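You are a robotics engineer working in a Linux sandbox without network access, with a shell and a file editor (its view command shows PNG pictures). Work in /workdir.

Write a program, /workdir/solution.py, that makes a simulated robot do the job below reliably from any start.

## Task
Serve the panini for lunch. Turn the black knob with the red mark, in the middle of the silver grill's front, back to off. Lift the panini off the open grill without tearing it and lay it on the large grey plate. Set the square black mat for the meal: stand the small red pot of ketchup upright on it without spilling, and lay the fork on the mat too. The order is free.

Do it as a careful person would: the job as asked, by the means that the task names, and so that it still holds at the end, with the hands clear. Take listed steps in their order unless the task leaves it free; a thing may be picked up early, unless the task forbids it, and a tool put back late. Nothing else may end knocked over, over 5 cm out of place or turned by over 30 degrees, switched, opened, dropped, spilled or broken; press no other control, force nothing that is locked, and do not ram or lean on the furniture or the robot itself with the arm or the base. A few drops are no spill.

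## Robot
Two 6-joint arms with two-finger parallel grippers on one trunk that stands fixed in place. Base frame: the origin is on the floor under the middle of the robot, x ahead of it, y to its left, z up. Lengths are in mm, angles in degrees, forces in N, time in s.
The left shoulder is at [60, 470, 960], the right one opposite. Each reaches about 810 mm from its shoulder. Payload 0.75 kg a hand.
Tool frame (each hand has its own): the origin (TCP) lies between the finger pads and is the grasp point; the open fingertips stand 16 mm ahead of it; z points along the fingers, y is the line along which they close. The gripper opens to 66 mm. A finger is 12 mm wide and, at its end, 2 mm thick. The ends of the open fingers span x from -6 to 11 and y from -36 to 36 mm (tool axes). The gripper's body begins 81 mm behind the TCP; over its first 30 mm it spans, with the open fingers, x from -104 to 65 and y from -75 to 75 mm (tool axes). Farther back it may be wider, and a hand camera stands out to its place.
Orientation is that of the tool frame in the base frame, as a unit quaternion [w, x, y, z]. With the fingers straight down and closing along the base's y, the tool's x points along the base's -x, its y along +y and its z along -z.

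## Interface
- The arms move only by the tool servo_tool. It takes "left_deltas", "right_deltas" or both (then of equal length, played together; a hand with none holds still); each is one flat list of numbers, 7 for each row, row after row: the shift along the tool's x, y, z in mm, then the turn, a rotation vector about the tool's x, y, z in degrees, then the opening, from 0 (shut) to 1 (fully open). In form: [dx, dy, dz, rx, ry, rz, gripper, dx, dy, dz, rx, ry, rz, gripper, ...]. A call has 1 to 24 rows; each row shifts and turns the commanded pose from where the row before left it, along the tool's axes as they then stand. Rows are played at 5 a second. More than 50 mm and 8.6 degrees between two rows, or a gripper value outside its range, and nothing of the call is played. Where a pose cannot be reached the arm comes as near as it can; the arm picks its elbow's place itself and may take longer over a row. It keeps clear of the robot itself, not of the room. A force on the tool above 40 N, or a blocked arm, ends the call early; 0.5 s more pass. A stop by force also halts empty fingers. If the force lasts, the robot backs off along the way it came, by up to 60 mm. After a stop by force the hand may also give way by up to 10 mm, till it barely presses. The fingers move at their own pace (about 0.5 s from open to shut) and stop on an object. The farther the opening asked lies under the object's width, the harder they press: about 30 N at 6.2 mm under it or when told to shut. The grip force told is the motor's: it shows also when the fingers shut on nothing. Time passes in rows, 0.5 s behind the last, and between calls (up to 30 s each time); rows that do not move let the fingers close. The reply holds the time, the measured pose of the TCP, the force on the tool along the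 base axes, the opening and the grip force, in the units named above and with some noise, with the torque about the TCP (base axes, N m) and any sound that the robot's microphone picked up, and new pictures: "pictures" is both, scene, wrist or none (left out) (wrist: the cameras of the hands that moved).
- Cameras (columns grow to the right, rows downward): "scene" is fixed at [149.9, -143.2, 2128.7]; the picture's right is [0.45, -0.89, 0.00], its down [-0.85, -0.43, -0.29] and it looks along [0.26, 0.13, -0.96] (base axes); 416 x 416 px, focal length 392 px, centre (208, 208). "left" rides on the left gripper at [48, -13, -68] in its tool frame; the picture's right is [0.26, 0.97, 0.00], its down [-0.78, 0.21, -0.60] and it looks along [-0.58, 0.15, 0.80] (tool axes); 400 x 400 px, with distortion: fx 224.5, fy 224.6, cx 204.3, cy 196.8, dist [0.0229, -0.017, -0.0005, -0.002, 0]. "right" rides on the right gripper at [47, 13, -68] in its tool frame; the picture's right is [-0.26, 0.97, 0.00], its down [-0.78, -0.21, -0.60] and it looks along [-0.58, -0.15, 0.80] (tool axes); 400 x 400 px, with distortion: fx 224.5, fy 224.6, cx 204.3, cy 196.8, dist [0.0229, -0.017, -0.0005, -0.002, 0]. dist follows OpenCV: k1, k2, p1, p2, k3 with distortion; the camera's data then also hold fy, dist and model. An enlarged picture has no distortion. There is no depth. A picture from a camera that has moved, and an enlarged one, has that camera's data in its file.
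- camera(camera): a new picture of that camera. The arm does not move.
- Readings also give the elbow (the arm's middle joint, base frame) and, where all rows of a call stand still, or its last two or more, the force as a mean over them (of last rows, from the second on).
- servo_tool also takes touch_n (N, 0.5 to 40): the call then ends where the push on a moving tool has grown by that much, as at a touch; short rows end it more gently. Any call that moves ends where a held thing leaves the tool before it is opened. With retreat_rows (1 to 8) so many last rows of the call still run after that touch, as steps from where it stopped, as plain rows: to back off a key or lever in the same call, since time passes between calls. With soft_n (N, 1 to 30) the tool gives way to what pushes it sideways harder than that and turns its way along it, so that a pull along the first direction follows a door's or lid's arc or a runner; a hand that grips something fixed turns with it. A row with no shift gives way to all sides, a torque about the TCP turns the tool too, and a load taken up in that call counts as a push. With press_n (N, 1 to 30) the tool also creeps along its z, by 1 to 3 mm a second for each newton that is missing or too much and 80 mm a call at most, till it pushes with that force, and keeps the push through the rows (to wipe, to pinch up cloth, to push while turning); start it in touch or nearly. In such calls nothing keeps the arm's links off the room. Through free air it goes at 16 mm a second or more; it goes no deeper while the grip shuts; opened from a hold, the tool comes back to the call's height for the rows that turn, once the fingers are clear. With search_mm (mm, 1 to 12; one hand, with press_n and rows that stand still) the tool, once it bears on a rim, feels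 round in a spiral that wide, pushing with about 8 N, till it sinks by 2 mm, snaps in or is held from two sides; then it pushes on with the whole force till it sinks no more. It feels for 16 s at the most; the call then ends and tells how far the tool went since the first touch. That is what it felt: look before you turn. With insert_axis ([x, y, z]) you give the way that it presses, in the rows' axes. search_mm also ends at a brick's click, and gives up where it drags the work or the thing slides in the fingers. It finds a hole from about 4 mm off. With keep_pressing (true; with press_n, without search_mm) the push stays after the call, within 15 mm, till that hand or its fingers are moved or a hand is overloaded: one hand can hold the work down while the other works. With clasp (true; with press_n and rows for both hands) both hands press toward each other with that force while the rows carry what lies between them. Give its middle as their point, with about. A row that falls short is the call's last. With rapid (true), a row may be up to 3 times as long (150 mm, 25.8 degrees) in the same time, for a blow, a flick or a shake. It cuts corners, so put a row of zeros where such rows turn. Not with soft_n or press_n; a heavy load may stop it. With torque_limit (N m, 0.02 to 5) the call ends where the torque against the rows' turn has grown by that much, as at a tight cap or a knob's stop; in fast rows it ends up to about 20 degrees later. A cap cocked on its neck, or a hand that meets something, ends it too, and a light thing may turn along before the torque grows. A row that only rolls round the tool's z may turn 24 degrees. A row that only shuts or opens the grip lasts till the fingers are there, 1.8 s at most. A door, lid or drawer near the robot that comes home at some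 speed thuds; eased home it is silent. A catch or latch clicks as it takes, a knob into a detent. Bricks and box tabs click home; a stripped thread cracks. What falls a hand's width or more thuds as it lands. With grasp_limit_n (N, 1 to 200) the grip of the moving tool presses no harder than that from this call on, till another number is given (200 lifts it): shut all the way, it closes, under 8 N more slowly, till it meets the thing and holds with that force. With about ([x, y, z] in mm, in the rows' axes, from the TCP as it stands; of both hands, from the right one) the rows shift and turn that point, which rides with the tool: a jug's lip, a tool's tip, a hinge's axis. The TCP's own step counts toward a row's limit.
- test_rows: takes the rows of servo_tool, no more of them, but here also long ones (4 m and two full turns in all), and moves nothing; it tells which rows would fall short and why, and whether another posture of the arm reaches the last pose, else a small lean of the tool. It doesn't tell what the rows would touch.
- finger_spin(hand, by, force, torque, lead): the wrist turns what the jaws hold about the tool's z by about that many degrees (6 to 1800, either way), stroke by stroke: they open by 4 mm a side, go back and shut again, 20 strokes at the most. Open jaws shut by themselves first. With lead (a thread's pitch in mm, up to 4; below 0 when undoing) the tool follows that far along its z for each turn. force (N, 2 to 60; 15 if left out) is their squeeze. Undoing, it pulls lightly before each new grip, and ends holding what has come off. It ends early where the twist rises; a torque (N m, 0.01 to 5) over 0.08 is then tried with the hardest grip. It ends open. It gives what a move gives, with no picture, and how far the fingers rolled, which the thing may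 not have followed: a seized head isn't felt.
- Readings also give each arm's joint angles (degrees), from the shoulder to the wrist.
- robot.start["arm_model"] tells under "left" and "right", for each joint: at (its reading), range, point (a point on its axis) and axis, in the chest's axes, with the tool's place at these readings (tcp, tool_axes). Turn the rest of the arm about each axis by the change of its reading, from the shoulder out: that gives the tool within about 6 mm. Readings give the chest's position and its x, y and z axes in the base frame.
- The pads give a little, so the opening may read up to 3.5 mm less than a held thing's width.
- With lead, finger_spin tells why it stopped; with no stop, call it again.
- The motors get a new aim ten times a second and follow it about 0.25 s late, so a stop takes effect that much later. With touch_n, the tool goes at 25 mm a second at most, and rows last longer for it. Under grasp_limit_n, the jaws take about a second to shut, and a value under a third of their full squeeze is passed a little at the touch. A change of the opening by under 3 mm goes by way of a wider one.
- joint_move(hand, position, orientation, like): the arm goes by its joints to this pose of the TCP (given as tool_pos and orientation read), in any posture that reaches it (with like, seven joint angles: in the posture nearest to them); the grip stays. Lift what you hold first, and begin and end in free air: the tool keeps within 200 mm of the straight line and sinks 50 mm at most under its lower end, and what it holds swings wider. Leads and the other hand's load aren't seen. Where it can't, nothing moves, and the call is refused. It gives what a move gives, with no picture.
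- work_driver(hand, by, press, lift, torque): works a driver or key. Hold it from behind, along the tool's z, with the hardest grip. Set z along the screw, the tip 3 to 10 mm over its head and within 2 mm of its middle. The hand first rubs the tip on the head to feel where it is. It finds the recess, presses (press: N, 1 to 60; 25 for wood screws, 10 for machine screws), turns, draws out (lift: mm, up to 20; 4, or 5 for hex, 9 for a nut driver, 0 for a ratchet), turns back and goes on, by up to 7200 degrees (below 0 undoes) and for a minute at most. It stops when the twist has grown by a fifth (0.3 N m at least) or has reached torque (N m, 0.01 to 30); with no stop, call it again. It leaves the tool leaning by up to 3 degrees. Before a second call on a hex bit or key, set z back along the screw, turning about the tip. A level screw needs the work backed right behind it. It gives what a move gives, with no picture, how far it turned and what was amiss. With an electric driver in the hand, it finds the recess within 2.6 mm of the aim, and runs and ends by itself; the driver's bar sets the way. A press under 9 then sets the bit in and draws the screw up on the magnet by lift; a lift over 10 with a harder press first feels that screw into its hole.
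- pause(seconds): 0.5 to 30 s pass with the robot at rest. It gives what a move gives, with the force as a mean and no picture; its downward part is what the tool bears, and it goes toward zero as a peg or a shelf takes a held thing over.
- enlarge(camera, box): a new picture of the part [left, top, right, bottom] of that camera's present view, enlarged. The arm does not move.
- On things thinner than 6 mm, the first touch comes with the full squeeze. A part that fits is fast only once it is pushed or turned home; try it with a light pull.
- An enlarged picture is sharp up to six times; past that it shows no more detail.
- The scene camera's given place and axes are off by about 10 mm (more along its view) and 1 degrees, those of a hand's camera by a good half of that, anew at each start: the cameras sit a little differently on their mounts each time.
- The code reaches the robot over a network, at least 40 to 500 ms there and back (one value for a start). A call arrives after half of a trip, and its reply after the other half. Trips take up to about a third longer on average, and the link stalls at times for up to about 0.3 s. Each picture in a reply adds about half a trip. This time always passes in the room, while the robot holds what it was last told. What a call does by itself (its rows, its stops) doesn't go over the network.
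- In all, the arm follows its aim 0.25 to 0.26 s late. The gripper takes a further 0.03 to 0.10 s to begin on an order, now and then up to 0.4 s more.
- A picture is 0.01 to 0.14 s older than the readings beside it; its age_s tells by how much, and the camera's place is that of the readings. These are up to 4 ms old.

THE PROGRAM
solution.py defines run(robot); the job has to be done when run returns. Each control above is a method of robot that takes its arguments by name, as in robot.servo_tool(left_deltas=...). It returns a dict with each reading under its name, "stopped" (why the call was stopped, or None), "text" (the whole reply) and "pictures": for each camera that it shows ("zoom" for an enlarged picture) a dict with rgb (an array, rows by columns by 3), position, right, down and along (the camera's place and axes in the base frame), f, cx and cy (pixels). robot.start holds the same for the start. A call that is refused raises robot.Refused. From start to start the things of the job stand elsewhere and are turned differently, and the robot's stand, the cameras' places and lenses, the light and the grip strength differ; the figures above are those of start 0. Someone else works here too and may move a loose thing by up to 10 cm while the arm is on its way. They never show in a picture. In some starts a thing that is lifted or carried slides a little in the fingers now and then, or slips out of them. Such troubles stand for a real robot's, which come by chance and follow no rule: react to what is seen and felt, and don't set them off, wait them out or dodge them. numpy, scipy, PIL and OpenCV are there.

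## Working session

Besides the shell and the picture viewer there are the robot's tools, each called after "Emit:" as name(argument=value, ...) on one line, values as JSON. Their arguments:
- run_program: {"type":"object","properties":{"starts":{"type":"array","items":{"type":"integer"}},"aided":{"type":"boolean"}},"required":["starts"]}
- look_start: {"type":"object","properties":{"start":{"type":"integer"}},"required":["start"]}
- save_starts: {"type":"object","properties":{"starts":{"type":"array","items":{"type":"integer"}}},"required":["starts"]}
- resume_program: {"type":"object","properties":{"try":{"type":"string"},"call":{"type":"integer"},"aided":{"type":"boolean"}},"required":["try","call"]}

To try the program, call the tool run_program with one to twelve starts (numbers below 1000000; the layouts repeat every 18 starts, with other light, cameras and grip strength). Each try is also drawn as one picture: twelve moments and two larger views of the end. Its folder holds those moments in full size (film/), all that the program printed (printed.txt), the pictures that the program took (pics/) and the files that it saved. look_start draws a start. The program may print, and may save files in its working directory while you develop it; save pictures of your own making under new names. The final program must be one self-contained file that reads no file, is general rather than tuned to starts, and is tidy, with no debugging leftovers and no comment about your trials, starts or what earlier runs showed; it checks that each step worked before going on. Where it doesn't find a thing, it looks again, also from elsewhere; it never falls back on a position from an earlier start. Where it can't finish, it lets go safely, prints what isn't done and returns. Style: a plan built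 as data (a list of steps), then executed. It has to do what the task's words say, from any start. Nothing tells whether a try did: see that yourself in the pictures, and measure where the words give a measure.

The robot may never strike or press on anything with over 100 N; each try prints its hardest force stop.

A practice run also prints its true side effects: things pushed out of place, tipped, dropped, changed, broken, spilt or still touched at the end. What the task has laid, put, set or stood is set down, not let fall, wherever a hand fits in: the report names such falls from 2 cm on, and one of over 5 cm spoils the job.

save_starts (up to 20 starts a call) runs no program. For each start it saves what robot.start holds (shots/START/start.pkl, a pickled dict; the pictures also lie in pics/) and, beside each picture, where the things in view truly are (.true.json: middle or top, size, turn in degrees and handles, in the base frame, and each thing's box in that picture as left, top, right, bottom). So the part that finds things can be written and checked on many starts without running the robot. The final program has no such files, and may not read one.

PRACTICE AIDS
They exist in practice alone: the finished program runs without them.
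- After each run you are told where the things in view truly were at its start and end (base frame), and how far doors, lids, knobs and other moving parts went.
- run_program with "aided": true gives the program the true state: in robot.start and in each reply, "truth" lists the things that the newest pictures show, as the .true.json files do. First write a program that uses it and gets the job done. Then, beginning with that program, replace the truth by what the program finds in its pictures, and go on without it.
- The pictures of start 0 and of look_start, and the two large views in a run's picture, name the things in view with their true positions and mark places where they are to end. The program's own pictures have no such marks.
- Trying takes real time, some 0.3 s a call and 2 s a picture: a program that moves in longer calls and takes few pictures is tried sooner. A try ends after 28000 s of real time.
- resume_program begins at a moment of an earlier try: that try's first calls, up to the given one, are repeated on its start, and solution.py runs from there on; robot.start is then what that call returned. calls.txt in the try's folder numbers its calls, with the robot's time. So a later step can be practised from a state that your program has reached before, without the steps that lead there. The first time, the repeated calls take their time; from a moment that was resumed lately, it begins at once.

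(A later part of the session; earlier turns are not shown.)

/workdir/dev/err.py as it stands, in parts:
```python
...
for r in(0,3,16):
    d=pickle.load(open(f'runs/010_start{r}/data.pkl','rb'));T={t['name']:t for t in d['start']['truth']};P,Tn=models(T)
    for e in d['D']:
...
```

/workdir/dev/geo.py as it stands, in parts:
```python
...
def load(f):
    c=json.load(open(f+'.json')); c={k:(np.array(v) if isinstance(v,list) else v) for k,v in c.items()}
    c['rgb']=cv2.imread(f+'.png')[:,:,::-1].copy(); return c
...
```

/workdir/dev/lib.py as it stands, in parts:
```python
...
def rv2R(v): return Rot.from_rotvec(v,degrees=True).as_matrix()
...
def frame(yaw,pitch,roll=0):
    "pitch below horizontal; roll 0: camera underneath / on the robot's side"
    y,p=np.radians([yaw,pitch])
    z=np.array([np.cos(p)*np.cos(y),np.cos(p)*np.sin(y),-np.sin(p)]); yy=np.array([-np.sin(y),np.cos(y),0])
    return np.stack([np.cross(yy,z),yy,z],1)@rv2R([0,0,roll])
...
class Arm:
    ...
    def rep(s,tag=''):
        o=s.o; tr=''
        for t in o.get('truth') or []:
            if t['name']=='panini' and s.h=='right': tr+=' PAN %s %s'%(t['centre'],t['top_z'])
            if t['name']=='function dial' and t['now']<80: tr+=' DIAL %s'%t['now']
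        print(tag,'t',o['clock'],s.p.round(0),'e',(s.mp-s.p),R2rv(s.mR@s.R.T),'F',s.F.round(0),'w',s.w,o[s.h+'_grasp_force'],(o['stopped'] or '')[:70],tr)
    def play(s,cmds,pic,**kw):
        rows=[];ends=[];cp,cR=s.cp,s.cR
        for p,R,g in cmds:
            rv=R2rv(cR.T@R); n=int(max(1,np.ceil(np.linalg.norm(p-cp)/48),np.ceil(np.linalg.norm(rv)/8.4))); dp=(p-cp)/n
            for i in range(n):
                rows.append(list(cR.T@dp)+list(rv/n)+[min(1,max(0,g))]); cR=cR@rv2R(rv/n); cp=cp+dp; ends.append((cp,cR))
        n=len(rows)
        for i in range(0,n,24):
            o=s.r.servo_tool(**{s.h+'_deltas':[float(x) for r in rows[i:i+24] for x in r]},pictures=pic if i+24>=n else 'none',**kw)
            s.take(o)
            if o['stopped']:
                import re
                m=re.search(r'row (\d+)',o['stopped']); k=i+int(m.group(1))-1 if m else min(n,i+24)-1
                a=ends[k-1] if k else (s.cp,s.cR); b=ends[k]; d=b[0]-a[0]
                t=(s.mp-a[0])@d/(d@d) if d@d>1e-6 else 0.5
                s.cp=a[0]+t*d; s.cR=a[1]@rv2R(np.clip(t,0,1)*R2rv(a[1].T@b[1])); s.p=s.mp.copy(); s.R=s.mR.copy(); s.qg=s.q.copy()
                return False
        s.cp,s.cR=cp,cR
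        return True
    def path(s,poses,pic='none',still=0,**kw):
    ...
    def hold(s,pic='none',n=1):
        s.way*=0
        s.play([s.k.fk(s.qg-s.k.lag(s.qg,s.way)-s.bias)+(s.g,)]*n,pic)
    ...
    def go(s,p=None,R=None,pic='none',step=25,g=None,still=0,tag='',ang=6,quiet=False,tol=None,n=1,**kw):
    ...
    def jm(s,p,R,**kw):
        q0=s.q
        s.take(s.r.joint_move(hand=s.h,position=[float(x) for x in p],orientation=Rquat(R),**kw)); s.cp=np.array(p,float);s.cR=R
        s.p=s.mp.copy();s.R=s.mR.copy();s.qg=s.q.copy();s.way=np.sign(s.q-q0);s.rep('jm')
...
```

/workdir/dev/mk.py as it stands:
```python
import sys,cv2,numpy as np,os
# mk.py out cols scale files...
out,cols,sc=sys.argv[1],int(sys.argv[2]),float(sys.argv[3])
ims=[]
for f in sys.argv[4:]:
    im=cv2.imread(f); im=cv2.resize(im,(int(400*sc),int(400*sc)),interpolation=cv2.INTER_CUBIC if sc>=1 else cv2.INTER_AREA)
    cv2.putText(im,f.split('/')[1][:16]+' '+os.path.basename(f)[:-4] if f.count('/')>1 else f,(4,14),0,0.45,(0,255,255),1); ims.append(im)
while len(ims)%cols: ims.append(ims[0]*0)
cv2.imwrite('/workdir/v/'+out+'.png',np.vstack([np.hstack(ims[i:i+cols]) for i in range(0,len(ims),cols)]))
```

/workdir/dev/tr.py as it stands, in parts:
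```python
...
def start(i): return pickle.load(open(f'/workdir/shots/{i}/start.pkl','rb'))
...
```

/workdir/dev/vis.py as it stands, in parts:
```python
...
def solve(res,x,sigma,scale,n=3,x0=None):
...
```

View /workdir/v/a.png

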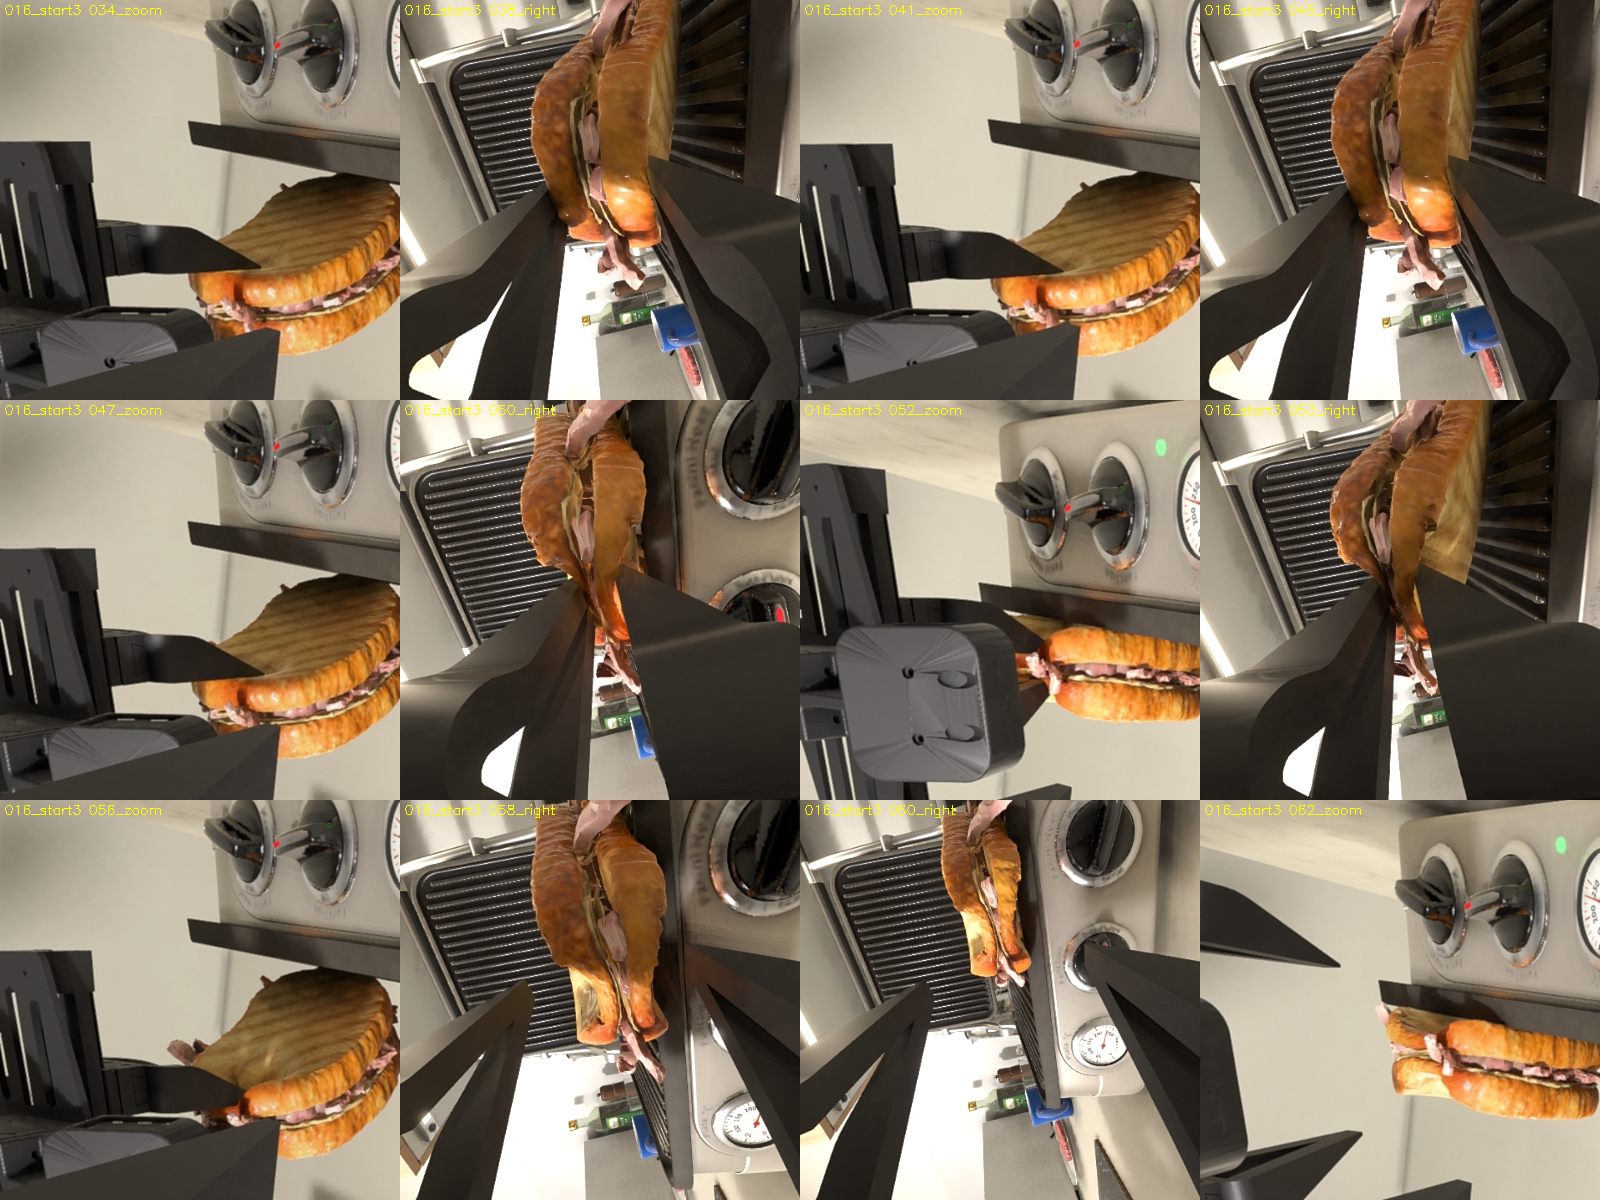

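```bash
cd /workdir; cat > solution.py <<'E'
import sys; sys.path.insert(0,'/workdir/dev')
from lib import *
def run(robot):
    T={t['name']:t for t in robot.start['truth']}
    K0=np.array(T['function dial']['centre']); RM=np.array(T['ramekin']['centre']); FK=np.array(T['fork']['centre']); fy=T['fork']['yaw']
    D=[]
    def shot(a,tag):
        a.hold('wrist'); z=robot.enlarge(camera=a.h,box=[70,10,330,270])['pictures']['zoom']; D.append(dict(h=a.h,o=a.o,q=a.q,z=z,tag=tag)); a.rep(tag)
    a=Arm(robot,'right'); a.jm([450,-450,1150],frame(0,70))
    for yaw,pitch,back,off in [(0,45,120,[0,0,0]),(0,40,70,[0,0,0]),(0,40,35,[0,0,0]),(30,40,50,[0,0,0]),(55,40,50,[-20,20,0]),(-30,40,50,[0,0,0]),(0,75,90,[-20,0,0])]:
        R=frame(yaw,pitch); a.go(K0+[-10,0,3]+off-R[:,2]*back,R,quiet=True); shot(a,'knob')
    a.go([350,-470,1150],frame(0,80),quiet=True)
    a=Arm(robot,'left'); a.jm([350,430,1150],frame(0,85))
    az=np.degrees(np.arctan2(RM[1]-470,RM[0]-60))
    for yaw,pitch,P in [(az,90,RM+[30,0,110]),(az,60,RM+[0,0,90]),(az,55,RM+[0,0,50]),(az,42,RM+[-25,25,25])]:
        a.go(P,frame(yaw,pitch),quiet=True); shot(a,'ram')
    a.go(a.p+[0,0,100],quiet=True)
    d=np.array([np.cos(np.radians(fy)),np.sin(np.radians(fy)),0]); n=np.array([d[1],-d[0],0])
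    for yaw,pitch,P in [(fy,90,FK+[0,0,120]+d*60),(fy,60,FK+[0,0,80]),(fy,60,FK+[0,0,40]-d*27),(fy-90,70,FK+[0,0,80]),(fy-90,42,FK+[0,0,25]-n*30)]:
        a.go(P,frame(yaw,pitch),quiet=True); shot(a,'fork')
    pickle.dump(dict(D=D,start=robot.start),open('data.pkl','wb'))
E
```

```text
(no output)
```

Emit:
run_program(starts=[3], aided=true)

```text
start 3: the program ran to its end; ended at 65 s after 52 calls; force stops 0; side effects: none; picture: runs/017_start3/film.png
truly, at the start (base frame, mm): function dial middle [622.0, -298.0, 957.0], turned to 80.5 degrees (shut 0.0, open 80.0); panini middle [718.0, -368.0, 1024.0]; dinner plate middle [394.0, -169.0, 922.0], turned 84.0 degrees; ramekin middle [320.0, 214.0, 933.0], turned -1.0 degrees; table mat top [586.0, 177.0, 916.0], turned 4.0 degrees; fork middle [500.0, 475.0, 921.0], turned 37.0 degrees; plastic board middle [500.0, 700.0, 915.0], turned 0.0 degrees
truly, at the end (base frame, mm): function dial middle [622.0, -298.0, 957.0], turned to 80.5 degrees (shut 0.0, open 80.0); panini middle [718.0, -368.0, 1024.0]; dinner plate middle [394.0, -169.0, 922.0], turned 84.0 degrees; ramekin middle [306.0, 225.0, 933.0], turned -4.0 degrees; table mat top [586.0, 177.0, 916.0], turned 4.0 degrees; fork middle [500.0, 475.0, 921.0], turned 37.0 degrees; left cabinet drawer middle [492.0, 605.0, 778.0], slid to 0.0 (shut 0.0, open 475.0); plastic board middle [500.0, 700.0, 915.0], turned 0.0 degrees; microwave timer dial middle [790.0, 466.0, 1008.0], turned to 0.0 degrees (shut 0.0, open 300.0); table mat middle [586.0, 177.0, 913.0], turned 4.0 degrees; heat dial middle [622.0, -370.0, 956.0], turned to 216.0 degrees (shut 0.0, open 216.0); microwave power dial middle [790.0, 466.0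, 1105.0], turned to 180.0 degrees (shut 0.0, open 180.0); top right drawer unit drawer middle [492.0, -540.0, 778.0], slid to 0.0 (shut 0.0, open 475.0); microwave door middle [818.0, 696.0, 1052.0], turned to 0.0 degrees (shut 0.0, open 100.0)
truly, parts that move: function dial turns from 0 (shut) to 80 (open) degrees: 80.5 at the start, 80.5 to 80.5 on the way, 80.5 at the end; heat dial turns from 0 (shut) to 216 (open) degrees: 216 at the start, 216 to 216 on the way, 216 at the end; top right drawer unit drawer slides from 0 (shut) to 475 (open) mm: 0 at the start, 0 to 0 on the way, 0 at the end; drip drawer slides from 0 (shut) to 95 (open) mm: 0 at the start, 0 to 0 on the way, 0 at the end; upper grill plate turns from 0 (shut) to 21 (open) degrees: 3.7 at the start, 3.7 to 3.7 on the way, 3.7 at the end; middle cabinet drawer slides from 0 (shut) to 475 (open) mm: 0 at the start, 0 to 0 on the way, 0 at the end; grill lid turns from 0 (shut) to 90 (open) degrees: 90 at the start, 90 to 90 on the way, 90 at the end; second right drawer unit drawer slides from 0 (shut) to 475 (open) mm: 0 at the start, 0 to 0 on the way, 0 at the end
jm t 1.8 [ 448. -451. 1148.] e [0. 0. 0.] [0. 0. 0.] F [-3. -0.  2.] w 66.1 0.0   PAN [718.0, -368.0, 1024.0] 1044.0
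knob t 5.3 [ 527. -298. 1045.] e [-1.5 -1.  -0.7] [0.1 0.3 0. ] F [-7. -4. -6.] w 66.1 0.1   PAN [718.0, -368.0, 1024.0] 1044.0
knob t 8.0 [ 558. -298. 1005.] e [-0.7 -1.4 -1.1] [0.1 0.3 0. ] F [-8. -4. -5.] w 66.1 0.0   PAN [718.0, -368.0, 1024.0] 1044.0
knob t 10.5 [ 585. -298.  982.] e [ 1.7 -1.7  0.9] [ 0.2 -0.2 -0.1] F [9. 4. 1.] w 66.1 0.2   PAN [718.0, -368.0, 1024.0] 1044.0
knob t 13.6 [ 579. -317.  992.] e [-1.1 -0.5 -3.1] [-0.2  0.5  0. ] F [-6. -0. -6.] w 66.1 0.1   PAN [718.0, -368.0, 1024.0] 1044.0
knob t 16.7 [ 570. -309.  992.] e [ 0.2 -0.7  1.8] [ 0.1 -0.2 -0.1] F [ 3. -1.  0.] w 66.1 0.1   PAN [718.0, -368.0, 1024.0] 1044.0
knob t 21.9 [ 579. -279.  992.] e [-1.8  0.4  1.2] [ 0.4 -0.2 -0.1] F [4. 3. 0.] w 66.1 0.0   PAN [718.0, -368.0, 1024.0] 1044.0
knob t 25.6 [ 569. -298. 1047.] e [-0.4  0.   2.7] [ 0.1 -0.2 -0.1] F [6. 2. 4.] w 66.1 0.0   PAN [718.0, -368.0, 1024.0] 1044.0
jm t 30.4 [ 349.  431. 1151.] e [0. 0. 0.] [0. 0. 0.] F [1. 0. 6.] w 66.1 0.0  
ram t 34.1 [ 350.  214. 1043.] e [ 0.4 -1.2 -0.1] [-0.2 -0.2 -0.2] F [ 1. -2. -0.] w 66.1 0.1  
ram t 37.4 [ 320.  214. 1023.] e [-0.4  0.7 -2.3] [0.1 0.3 0. ] F [ 1. -2. -3.] w 66.1 0.0  
ram t 40.0 [320. 214. 983.] e [-1.9  2.6 -2.3] [ 0.3  0.3 -0. ] F [-4.  3. -6.] w 66.1 0.0  
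ram t 42.8 [295. 239. 958.] e [ 2.7 -0.5 15.2] [-2.6 -1.5  0.8] F [-3.  2. 10.] w 65.1 0.1  
fork t 49.7 [ 548.  511. 1041.] e [ 0.5 -0.6  2.9] [ 0.  -0.5 -0. ] F [12.  1.  7.] w 65.9 0.0  
fork t 53.2 [ 500.  475. 1001.] e [ 0.1 -0.9 -2.5] [-0.2  0.1 -0.1] F [12. -3.  3.] w 65.9 0.0  
fork t 55.9 [478. 459. 961.] e [-0.3 -2.3 -2. ] [-0.3  0.1 -0.1] F [ 4. -3. -2.] w 65.9 0.0  
fork t 61.3 [ 500.  475. 1001.] e [0.6 0.3 1.4] [ 0.1 -0.1  0.1] F [-1. -1. -2.] w 65.9 0.1  
fork t 64.5 [482. 499. 946.] e [-1.1  1.1  0. ] [ 0.2  0.1 -0.1] F [ 0.  0. -2.] w 65.9 0.0
```

```bash
cd /workdir; python dev/mk.py a 4 1 $(ls runs/017_start3/pics/0[0-9][0-9]_zoom.png | sort | tail -n 16)
```

```text
(no output)
```

View /workdir/v/a.png

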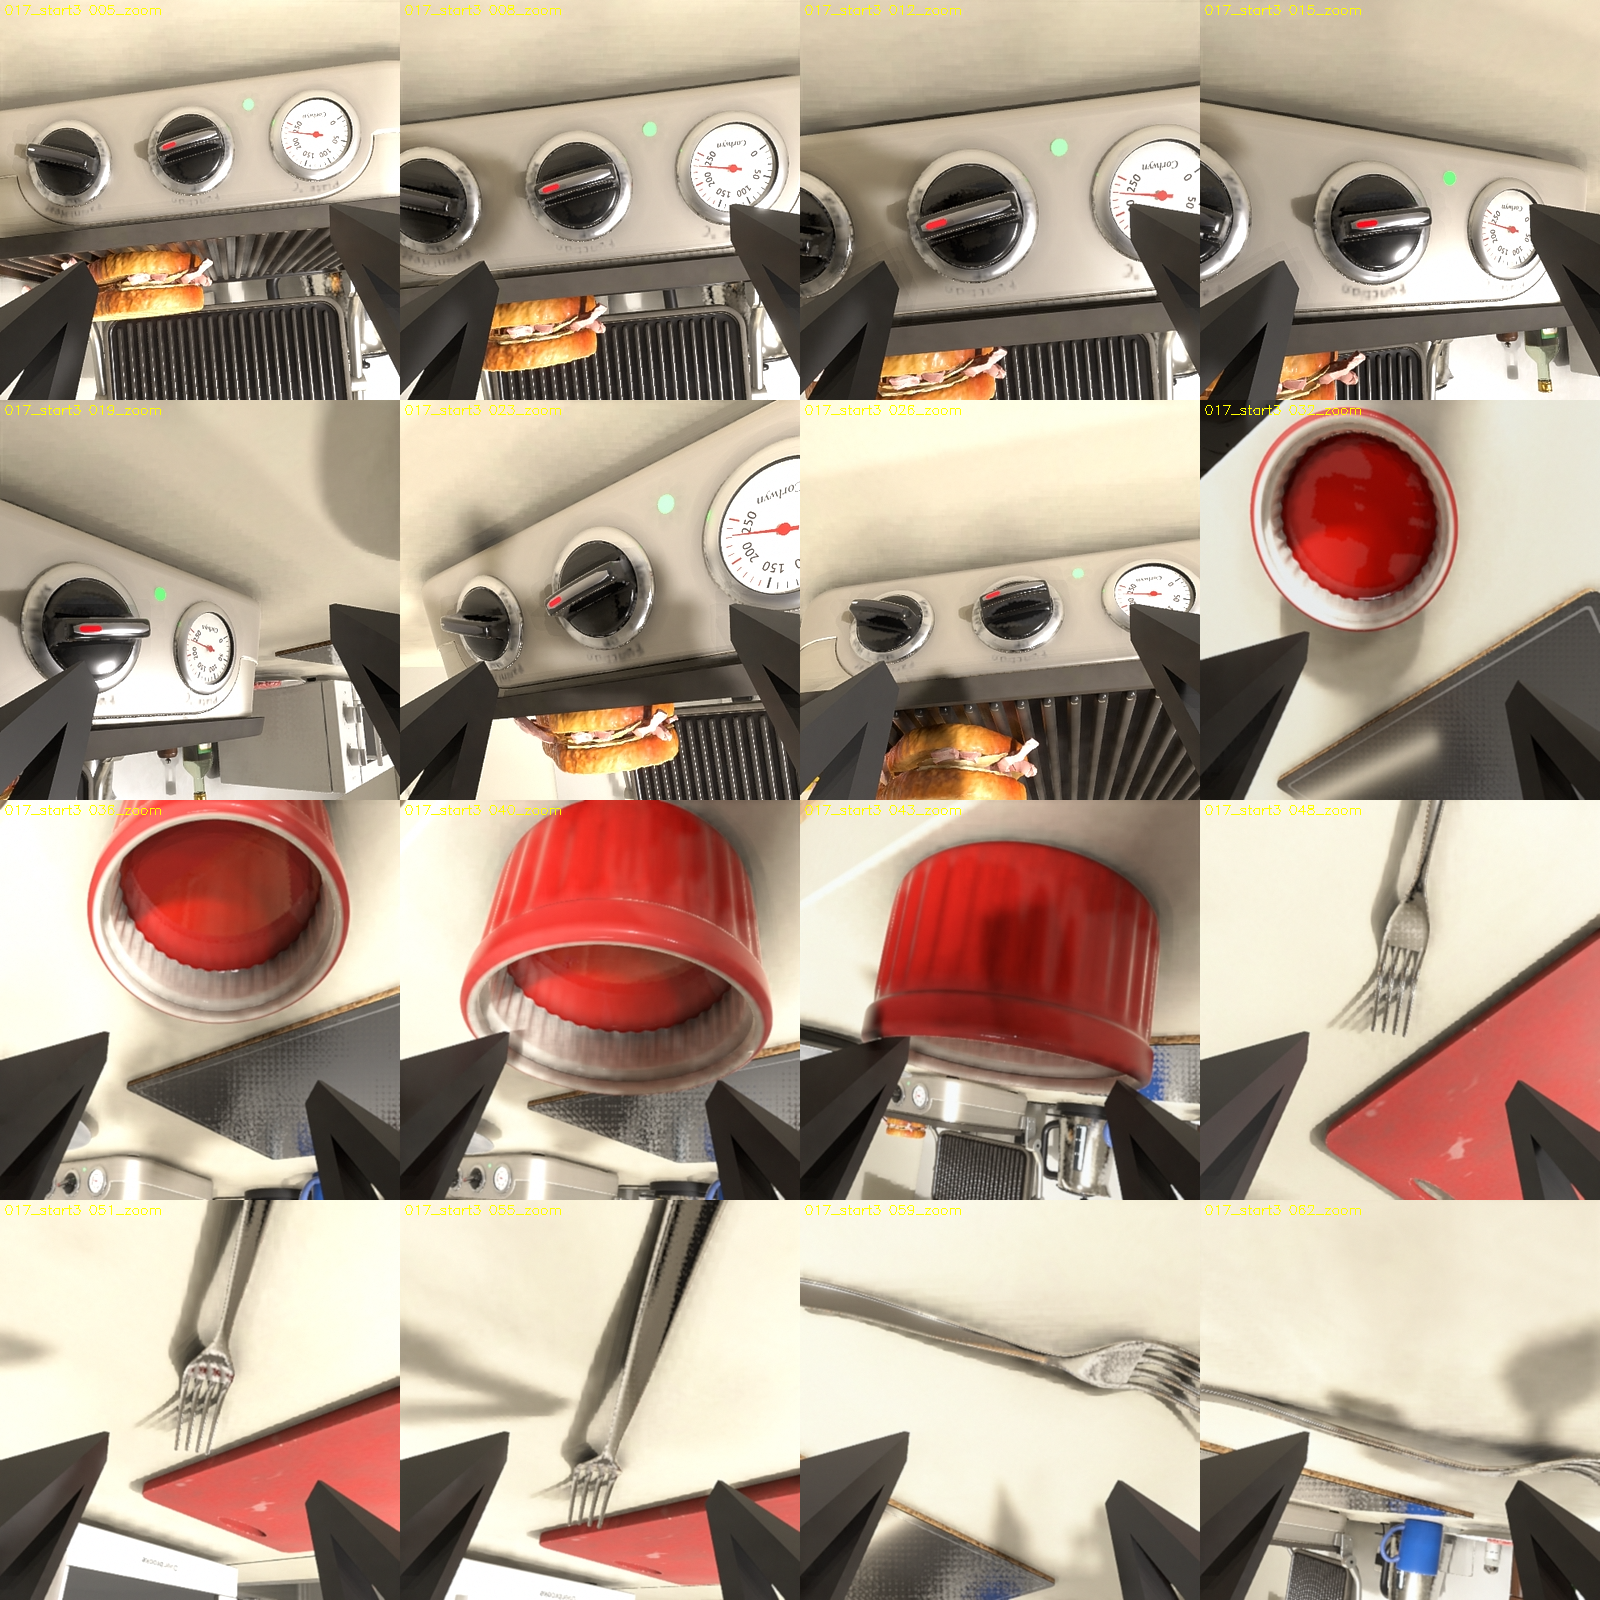

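```bash
cd /workdir; cat > dev/err2.py <<'E'
import sys; sys.path.insert(0,'dev')
from lib import *
O=pickle.load(open('dev/err.pkl','rb'))
def axes(q):
    R=np.eye(3);A=[]
    for a,v in zip([2,1,1,2,1,2],q):
        e=np.eye(3)[a];A.append(R@e);R=R@rv2R(e*v)
    return np.array(A).T
for k,v in O.items():
    print(k)
    sg=np.array([-1,1,1,-1,1,-1]) if k[1]=='left' else 1
    v=[e for e in v if e[4]<0.3 and e[5]>50]
    A=np.vstack([axes(e[0]*sg) for e in v]);b=np.concatenate([e[3][3:] for e in v])
    x=np.linalg.solve(A.T@A+0.02*np.eye(6),A.T@b); r=(b-A@x).reshape(-1,3)
    W=np.vstack([np.c_[np.eye(3),e[2]] for e in v]);x2=np.linalg.solve(W.T@W+0.02*np.eye(6),W.T@b);r2=(b-W@x2).reshape(-1,3)
    print(' joints',x,'rms %.2f'%r.std(),' world+tool',x2,'rms %.2f'%r2.std(),'const rms %.2f'%(b.reshape(-1,3)-b.reshape(-1,3).mean(0)).std())
    for e,rr in zip(v,r): print('   ',(e[0]*sg).round(0),'dp',e[3][:3],'dR',e[3][3:],'res',rr)
E
python dev/err2.py
```

```text
(0, 'left')
 joints [-1.1 -0.4 -0.4  0.8 -2.6 -1.8] rms 0.36  world+tool [-1.4 -2.8  0.8 -0.2 -0.3 -0.1] rms 0.40 const rms 0.46
    [-38.  21.  43.  -0. 115.  -6.] dp [-6.6 -4.8 -2.9] dR [-1.6 -3.4  0.9] res [-0.1 -0.3 -0.1]
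    [-33.  22.  42.   0. 116.  29.] dp [-4.9 -4.4 -0.9] dR [-1.4 -3.4  0.9] res [-0.2 -0.2 -0.1]
    [-41.  21.  42.  -0. 116. -49.] dp [-6.6 -5.6 -2.5] dR [-1.4 -3.   1. ] res [ 0.3 -0.  -0. ]
    [-36.  24.  44.  -1. 123.  -5.] dp [-6.8 -5.3 -3.2] dR [-1.2 -3.4  1. ] res [-0.  -0.2 -0. ]
    [-37.  29.  45.   0. 101.  -5.] dp [-6.1 -3.5 -2.5] dR [-1.7 -3.5  0.9] res [-0.2 -0.5  0. ]
    [-28.  21.  52.  -1.  96.  64.] dp [-3.5 -2.1 -0. ] dR [-1.9 -3.4  0.7] res [-0.7 -0.3 -0.2]
    [-23.  12.  71.  -3.  77.  99.] dp [-2.9 -1.3  1.4] dR [-2.  -3.4  0.6] res [-0.9 -0.3 -0.2]
    [-36.  -3.  96.  14.  59.  62.] dp [-4.6 -4.1  2.2] dR [-2.4 -3.  -0.3] res [-0.2 -0.1 -0.1]
    [-13. -11. 111. -21.  38. 150.] dp [-1.8  2.3  6.3] dR [-1.1 -2.5  1. ] res [-0.2  0.1  0. ]
    [-14. -14. 117. -34.  27. 175.] dp [-2.8  3.8  6.9] dR [-0.7 -2.2  1.2] res [0.2 0.1 0.1]
    [ -6.   5.  88. -29.  58. 170.] dp [1.2 2.4 5.4] dR [-0.6 -1.8  1.3] res [-0.3  0.5 -0.1]
    [-23.  12.  71.  -3.  77.  99.] dp [-2.1 -1.5  1.8] dR [-1.9 -3.1  0.5] res [-0.8 -0.1 -0.3]
    [-38.  21.  44.  -0. 115.  -6.] dp [-6.5 -4.6 -2.8] dR [-1.6 -3.4  1. ] res [-0.1 -0.4  0. ]
    [-40.  24.  44.   2. 102. -68.] dp [-6.8 -6.5 -0.8] dR [-1.4 -2.8  1. ] res [0.5 0.  0.2]
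    [-39.  27.  41.   3.  86. -97.] dp [-5.4 -7.4  3.1] dR [-1.4 -2.2  1. ] res [0.8 0.5 0.3]
    [ -38.   -0.   86.    6.   50. -128.] dp [-6.4 -6.8  5.8] dR [-1.5 -1.8  0.4] res [1.  0.6 0.4]
    [-41.  26.  43.   3.  91. -79.] dp [-6.1 -7.4  1.3] dR [-1.3 -2.6  0.9] res [0.8 0.1 0.2]
    [-38.  21.  44.  -0. 115.  -6.] dp [-6.2 -4.7 -2.5] dR [-1.5 -3.5  1. ] res [-0.  -0.4 -0. ]
(0, 'right')
 joints [ 1.  -0.5 -0.5 -4.   0.2 -0.2] rms 0.44  world+tool [-2.1 -3.  -0.2  0.3 -0.2 -0.3] rms 0.58 const rms 0.59
    [ 50.  20.  43.   0. 116.   6.] dp [-1.8  0.1 -2.3] dR [-2.2 -3.1 -0.5] res [-0.6  0.1  0. ]
    [ 53.  21.  42.   0. 116.  38.] dp [-0.8 -3.9 -5.3] dR [-1.  -2.9 -0.1] res [0.5 0.5 0.4]
    [ 44.  22.  42.  -0. 117. -41.] dp [-0.3 -2.8 -1.7] dR [-2.  -2.9 -0.6] res [-0.   0.1 -0. ]
    [ 49.  28.  45.  -0. 102.   5.] dp [-2.4  0.2 -3.3] dR [-2.4 -3.4  0. ] res [-0.5  0.  -0.1]
    [45. 21. 55. 10. 76. 71.] dp [-2.1  5.5 -3.5] dR [-2.9 -2.6 -0.1] res [-0.7  0.8 -0.3]
    [ 41.  26.  44.   1.  99. -64.] dp [-3.1 -1.  -5.7] dR [-2.  -3.9 -0.2] res [ 0.4 -0.8 -0. ]
    [  27.   -7.  106.   19.   38. -147.] dp [-4.7  5.6 -5.8] dR [-2.8 -3.3  2. ] res [ 0.5 -0.6  0.1]
    [ 38.  12.  72.   2.  76. -76.] dp [-2.1  0.2 -7.7] dR [-2.1 -3.9  0.8] res [ 0.6 -0.8 -0.1]
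    [ 50.  21.  43.  -0. 116.   6.] dp [-1.7  0.  -3.1] dR [-2.2 -3.2 -0.5] res [-0.5  0.1 -0. ]
(3, 'left')
 joints [-1.9 -0.6 -0.6  2.9  2.5 -0.1] rms 0.74  world+tool [ 2.7  0.4 -0.6 -1.1 -0.9  0.5] rms 0.50 const rms 0.88
    [-35.  21.  42.   0. 116.  -6.] dp [0.6 2.7 2.5] dR [ 3.1 -0.5 -0.6] res [ 0.2 -0.2 -0.1]
    [-31.  20.  44.   0. 115.  28.] dp [-0.3  5.  -0.4] dR [ 2.3 -1.  -0.7] res [-0.6 -0.9 -0.2]
    [-38.  20.  45.  -0. 115. -49.] dp [-1.3  1.9 -0.4] dR [ 3.8 -0.5 -0.6] res [ 0.9  0.1 -0. ]
    [-34.  24.  42.  -1. 123.  -5.] dp [-1.2  3.4  1.2] dR [ 2.8 -0.8 -1.1] res [-0.2 -0.4 -0.5]
    [-34.  31.  42.   1. 103.  -5.] dp [-1.   3.1 -2.7] dR [ 3.1 -1.3 -0.9] res [ 0.1 -0.9 -0. ]
    [-26.  22.  51.  -0.  97.  64.] dp [ 1.7  4.2 -2.6] dR [ 2.2 -0.8 -1.1] res [-0.9 -0.8 -0.1]
    [-20.  12.  71.  -3.  77.  99.] dp [-0.3  3.8 -6.2] dR [ 1.6 -0.9 -1.8] res [-1.5 -1.2 -0.2]
    [-33.  -2.  96.  14.  59.  62.] dp [ 3.5  3.  -1.3] dR [ 2.7 -1.2 -1.9] res [-0.4 -0.7 -0.5]
    [-11. -10. 110. -21.  38. 150.] dp [ 1.4 -1.8 -6.5] dR [ 2.1  0.2 -3.2] res [-0.7 -0.5  0. ]
    [-11. -13. 117. -34.  27. 175.] dp [ 2.  -5.2 -5.2] dR [ 2.2  0.4 -3.8] res [-0.3 -0.1  0.1]
    [-20.  12.  70.  -3.  78.  99.] dp [-0.3  3.6 -6. ] dR [ 1.7 -0.9 -1.7] res [-1.4 -1.2 -0.2]
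    [-35.  22.  42.  -0. 116.  -6.] dp [3.4 0.5 9.1] dR [ 3.2  0.4 -0.3] res [0.3 0.8 0.1]
    [-38.  25.  43.   1. 102. -68.] dp [-0.1  0.2 -1.6] dR [ 4.1 -0.1 -0.5] res [1.2 0.5 0.2]
    [-37.  26.  45.   3.  85. -97.] dp [ 3.6 -3.1 -2.1] dR [ 4.6  0.9 -0.2] res [1.7 1.4 0.5]
    [ -35.    0.   85.    5.   50. -127.] dp [ 4.3 -1.9 -1.9] dR [ 4.  1. -1.] res [0.9 1.5 0.4]
    [-38.  27.  42.   3.  91. -78.] dp [ 1.5 -2.2 -2.6] dR [ 4.5  0.2 -0.1] res [1.6 0.8 0.5]
    [-35.  21.  43.  -0. 116.  -6.] dp [1.9 1.5 5. ] dR [ 3.2 -0.1 -0.5] res [0.3 0.3 0. ]
(3, 'right')
 joints [ 2.7 -0.6 -0.6 -5.4 -0.5 -3.1] rms 0.31  world+tool [-1.7 -3.9  1.3  0.9 -0.6 -2.3] rms 0.15 const rms 0.24
    [ 53.  21.  42.  -0. 117.   5.] dp [-2.   4.9 -5.1] dR [-2.  -4.9  3.6] res [-0.5 -0.   0.2]
    [ 47.  20.  45.  -0. 115. -40.] dp [-1.2  1.9 -3.2] dR [-1.1 -4.8  3.5] res [ 0.9 -0.1 -0.1]
    [ 52.  29.  44.  -1. 102.   4.] dp [-2.8  4.7 -7.3] dR [-2.  -5.4  3.9] res [-0.1 -0.1 -0.4]
    [ 54.  22.  42.  -0. 117.   6.] dp [-2.5  5.  -8.4] dR [-1.6 -5.   3.6] res [-0.1 -0.1  0.1]
    [ 54.  22.  42.   0. 117.   6.] dp [-2.   4.8 -4.7] dR [-1.8 -4.9  3.6] res [-0.4  0.   0.2]
(16, 'left')
 joints [-2.2 -0.6 -0.6  2.5  1.1 -4.2] rms 0.82  world+tool [ 1.7 -0.8 -0.9 -1.3 -0.4 -3.3] rms 0.38 const rms 1.25
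    [-37.  22.  42.  -0. 116.  -6.] dp [ 2.4 -1.8  6.8] dR [ 2.6 -0.1  2.9] res [ 0.9  1.3 -0.2]
    [-32.  20.  45.   0. 115.  29.] dp [-2.1  0.5 -2.4] dR [ 2.3 -2.3  2.6] res [ 0.4 -1.  -0.4]
    [-35.  23.  46.  -1. 122.  -6.] dp [-2.9  0.9 -2.7] dR [ 3.  -2.   2.4] res [ 0.5 -0.2 -0.3]
    [-35.  31.  41.   0. 103.  -5.] dp [-3.   3.3 -4.5] dR [ 2.  -1.8  2.5] res [ 0.4 -0.5 -0.2]
    [-26.  16.  61.  -1.  93.  64.] dp [-0.9  3.1 -3.7] dR [ 0.9 -2.   2.4] res [-0.6 -1.2 -0. ]
    [-21.   7.  77.  -3.  76. 100.] dp [-0.9  2.7 -4.9] dR [-0.3 -1.6  1.9] res [-1.4 -1.3  0. ]
    [-34.  -7. 101.  14.  59.  62.] dp [ 0.4  2.6 -5. ] dR [-0.4 -2.4  1.6] res [-0.3 -1.2  0.2]
    [-11. -14. 114. -22.  39. 152.] dp [ 0.7 -0.9 -3.6] dR [-1.1  0.1  0.1] res [-0.9 -0.7  0.2]
    [-11. -17. 121. -36.  28. 175.] dp [ 0.5 -2.8 -2.8] dR [-1.   0.4 -0.5] res [-0.2 -0.6  0.5]
    [ -3.   1.  93. -30.  58. 172.] dp [ 1.5 -1.1 -3.4] dR [-0.6  0.9  0.3] res [-1.1 -0.6  0.1]
    [-21.   7.  77.  -3.  76. 100.] dp [-1.2  2.7 -5.1] dR [-0.3 -1.7  1.9] res [-1.4 -1.4  0.1]
    [-37.  22.  42.  -0. 116.  -6.] dp [-4.   2.  -4.2] dR [ 2.7 -1.6  2.7] res [ 1.  -0.3 -0.4]
    [-39.  26.  42.   2. 102. -68.] dp [-2.4 -0.2 -4.2] dR [ 2.3 -0.1  2.9] res [1.3 1.  0.1]
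    [-38.  23.  49.   3.  83. -98.] dp [-1.2 -0.8 -3.7] dR [1.3 0.7 2.5] res [1.1 1.4 0.2]
    [ -36.   -4.   90.    6.   49. -128.] dp [-0.3 -2.5 -3.4] dR [0.3 1.5 1.1] res [0.9 1.6 0.1]
    [-40.  27.  41.   3.  92. -79.] dp [-1.9 -0.8 -3.7] dR [1.7 0.4 2.8] res [1.2 1.2 0.1]
    [-37.  22.  42.  -0. 116.  -6.] dp [-3.4  1.5 -4.4] dR [ 2.6 -1.9  2.8] res [ 0.9 -0.5 -0.2]
(16, 'right')
 joints [ 1.3  0.2  0.2 -1.4  0.1 -0.5] rms 0.64  world+tool [-0.6 -0.4 -0.2  0.7  0.4 -1.6] rms 0.51 const rms 0.61
    [ 57.  20.  44.   0. 116.  38.] dp [ 1.2 -7.  -6.2] dR [-0.9 -0.7  1.5] res [0.1 0.1 0.3]
    [ 48.  20.  44.  -0. 116. -40.] dp [ 2.5 -6.1 -1.8] dR [-0.9 -1.1  1.4] res [ 0.2 -0.4  0.2]
    [ 53.  29.  44.  -0. 102.   4.] dp [ 1.8 -3.  -1.9] dR [-2.  -1.1  1.3] res [-0.9 -0.2 -0.1]
    [ 57.  24.  43.  -1. 102.  68.] dp [  2.6 -10.8  -3.1] dR [0.1 0.4 1.1] res [ 1.2  1.4 -0.1]
    [50. 26. 45.  9. 80. 72.] dp [-0.7  1.  -2.2] dR [-2.8 -0.5  1.2] res [-1.5  0.6 -0.1]
    [ 45.  27.  42.   0. 101. -63.] dp [ 0.4 -3.4 -4.4] dR [-0.8 -1.7  1.5] res [ 0.5 -0.9  0.2]
    [ 43.  18.  62.   2.  79. -75.] dp [-0.1 -0.7 -2.4] dR [-1.2 -1.4  1.2] res [ 0.1 -0.5 -0.3]
```

```bash
cd /workdir; python - <<'E'
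import sys; sys.path.insert(0,'/workdir/dev')
from lib import *; from tr import *
for i in range(18):
    s=start(i);c=s['pictures']['scene'];print(i,np.array(c['position']).round(0),np.array2string(np.array(c['along']),precision=2),round(c['f']),c['rgb'].shape,'L',np.round(s['left_tool_pos']),'R',np.round(s['right_tool_pos']))
d=pickle.load(open('runs/017_start3/data.pkl','rb'));z=d['D'][0]['z'];print({k:(v.shape if k=='rgb' else v) for k,v in z.items()})
E
python dev/mk.py a 6 0.75 shots/{0..17}/pics/000_scene.png
```

```text
0 [ 150. -143. 2129.] [ 0.26  0.13 -0.96] 392 (416, 416, 3) L [ 301.  470. 1192.] R [ 234. -676. 1189.]
1 [ 748.   77. 2007.] [-0.3  -0.06 -0.95] 318 (416, 416, 3) L [ 301.  470. 1192.] R [ 295. -196. 1195.]
2 [ 684.  127. 2088.] [-0.26 -0.14 -0.96] 318 (416, 416, 3) L [ 301.  470. 1193.] R [ 198. -702. 1189.]
3 [ 272.  -32. 2147.] [ 0.1   0.08 -0.99] 328 (416, 416, 3) L [ 301.  470. 1190.] R [ 244. -668. 1186.]
4 [ 678. -108. 2132.] [-0.26  0.01 -0.97] 282 (416, 416, 3) L [ 301.  470. 1193.] R [ 256. -656. 1189.]
5 [ 669.  125. 2054.] [-0.24 -0.04 -0.97] 313 (416, 416, 3) L [ 256.  136. 1196.] R [ 301. -470. 1158.]
6 [  83.   -8. 2008.] [ 0.28  0.05 -0.96] 295 (416, 416, 3) L [ 300.  470. 1158.] R [ 300. -470. 1158.]
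7 [ 356. -260. 2138.] [ 0.06  0.3  -0.95] 429 (416, 416, 3) L [ 300.  470. 1190.] R [ 233. -677. 1186.]
8 [ 655. -336. 2065.] [-0.29  0.16 -0.94] 292 (416, 416, 3) L [ 301.  470. 1192.] R [ 226. -683. 1188.]
9 [ 644.  214. 2026.] [-0.22 -0.14 -0.96] 332 (416, 416, 3) L [ 256.  136. 1195.] R [ 300. -470. 1159.]
10 [ 237.  -90. 2145.] [ 0.11  0.11 -0.99] 328 (416, 416, 3) L [ 301.  470. 1193.] R [ 230. -680. 1189.]
11 [ 594.  -42. 2062.] [-0.15  0.04 -0.99] 277 (416, 416, 3) L [ 265.  120. 1194.] R [ 300. -470. 1158.]
12 [ 701.  155. 1976.] [-0.29 -0.13 -0.95] 310 (416, 416, 3) L [ 301.  470. 1193.] R [ 258. -133. 1196.]
13 [ 253.  -15. 2066.] [ 0.12  0.09 -0.99] 319 (416, 416, 3) L [ 258.  133. 1195.] R [ 300. -470. 1158.]
14 [ 699. -180. 1976.] [-0.25  0.16 -0.96] 358 (416, 416, 3) L [ 300.  470. 1191.] R [ 260. -129. 1195.]
15 [ 548. -189. 2180.] [-0.11 -0.07 -0.99] 251 (416, 416, 3) L [ 301.  470. 1193.] R [ 166. -719. 1189.]
16 [ 320.  -54. 2156.] [ 0.1   0.06 -0.99] 365 (416, 416, 3) L [ 301.  470. 1194.] R [ 244. -668. 1189.]
17 [ 710.   50. 2008.] [-0.32 -0.04 -0.95] 319 (416, 416, 3) L [ 301.  469. 1192.] R [ 305. -181. 1195.]
{'position': array([ 444.7, -287. , 1059.8]), 'right': array([0.2, 1. , 0.2]), 'down': array([ 0.1, -0.2,  1. ]), 'along': array([ 1. , -0.1, -0.2]), 'f': 346.9, 'cx': 205.5, 'cy': 287.0, 'age_s': 0.042, 'rgb': (400, 400, 3)}
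```

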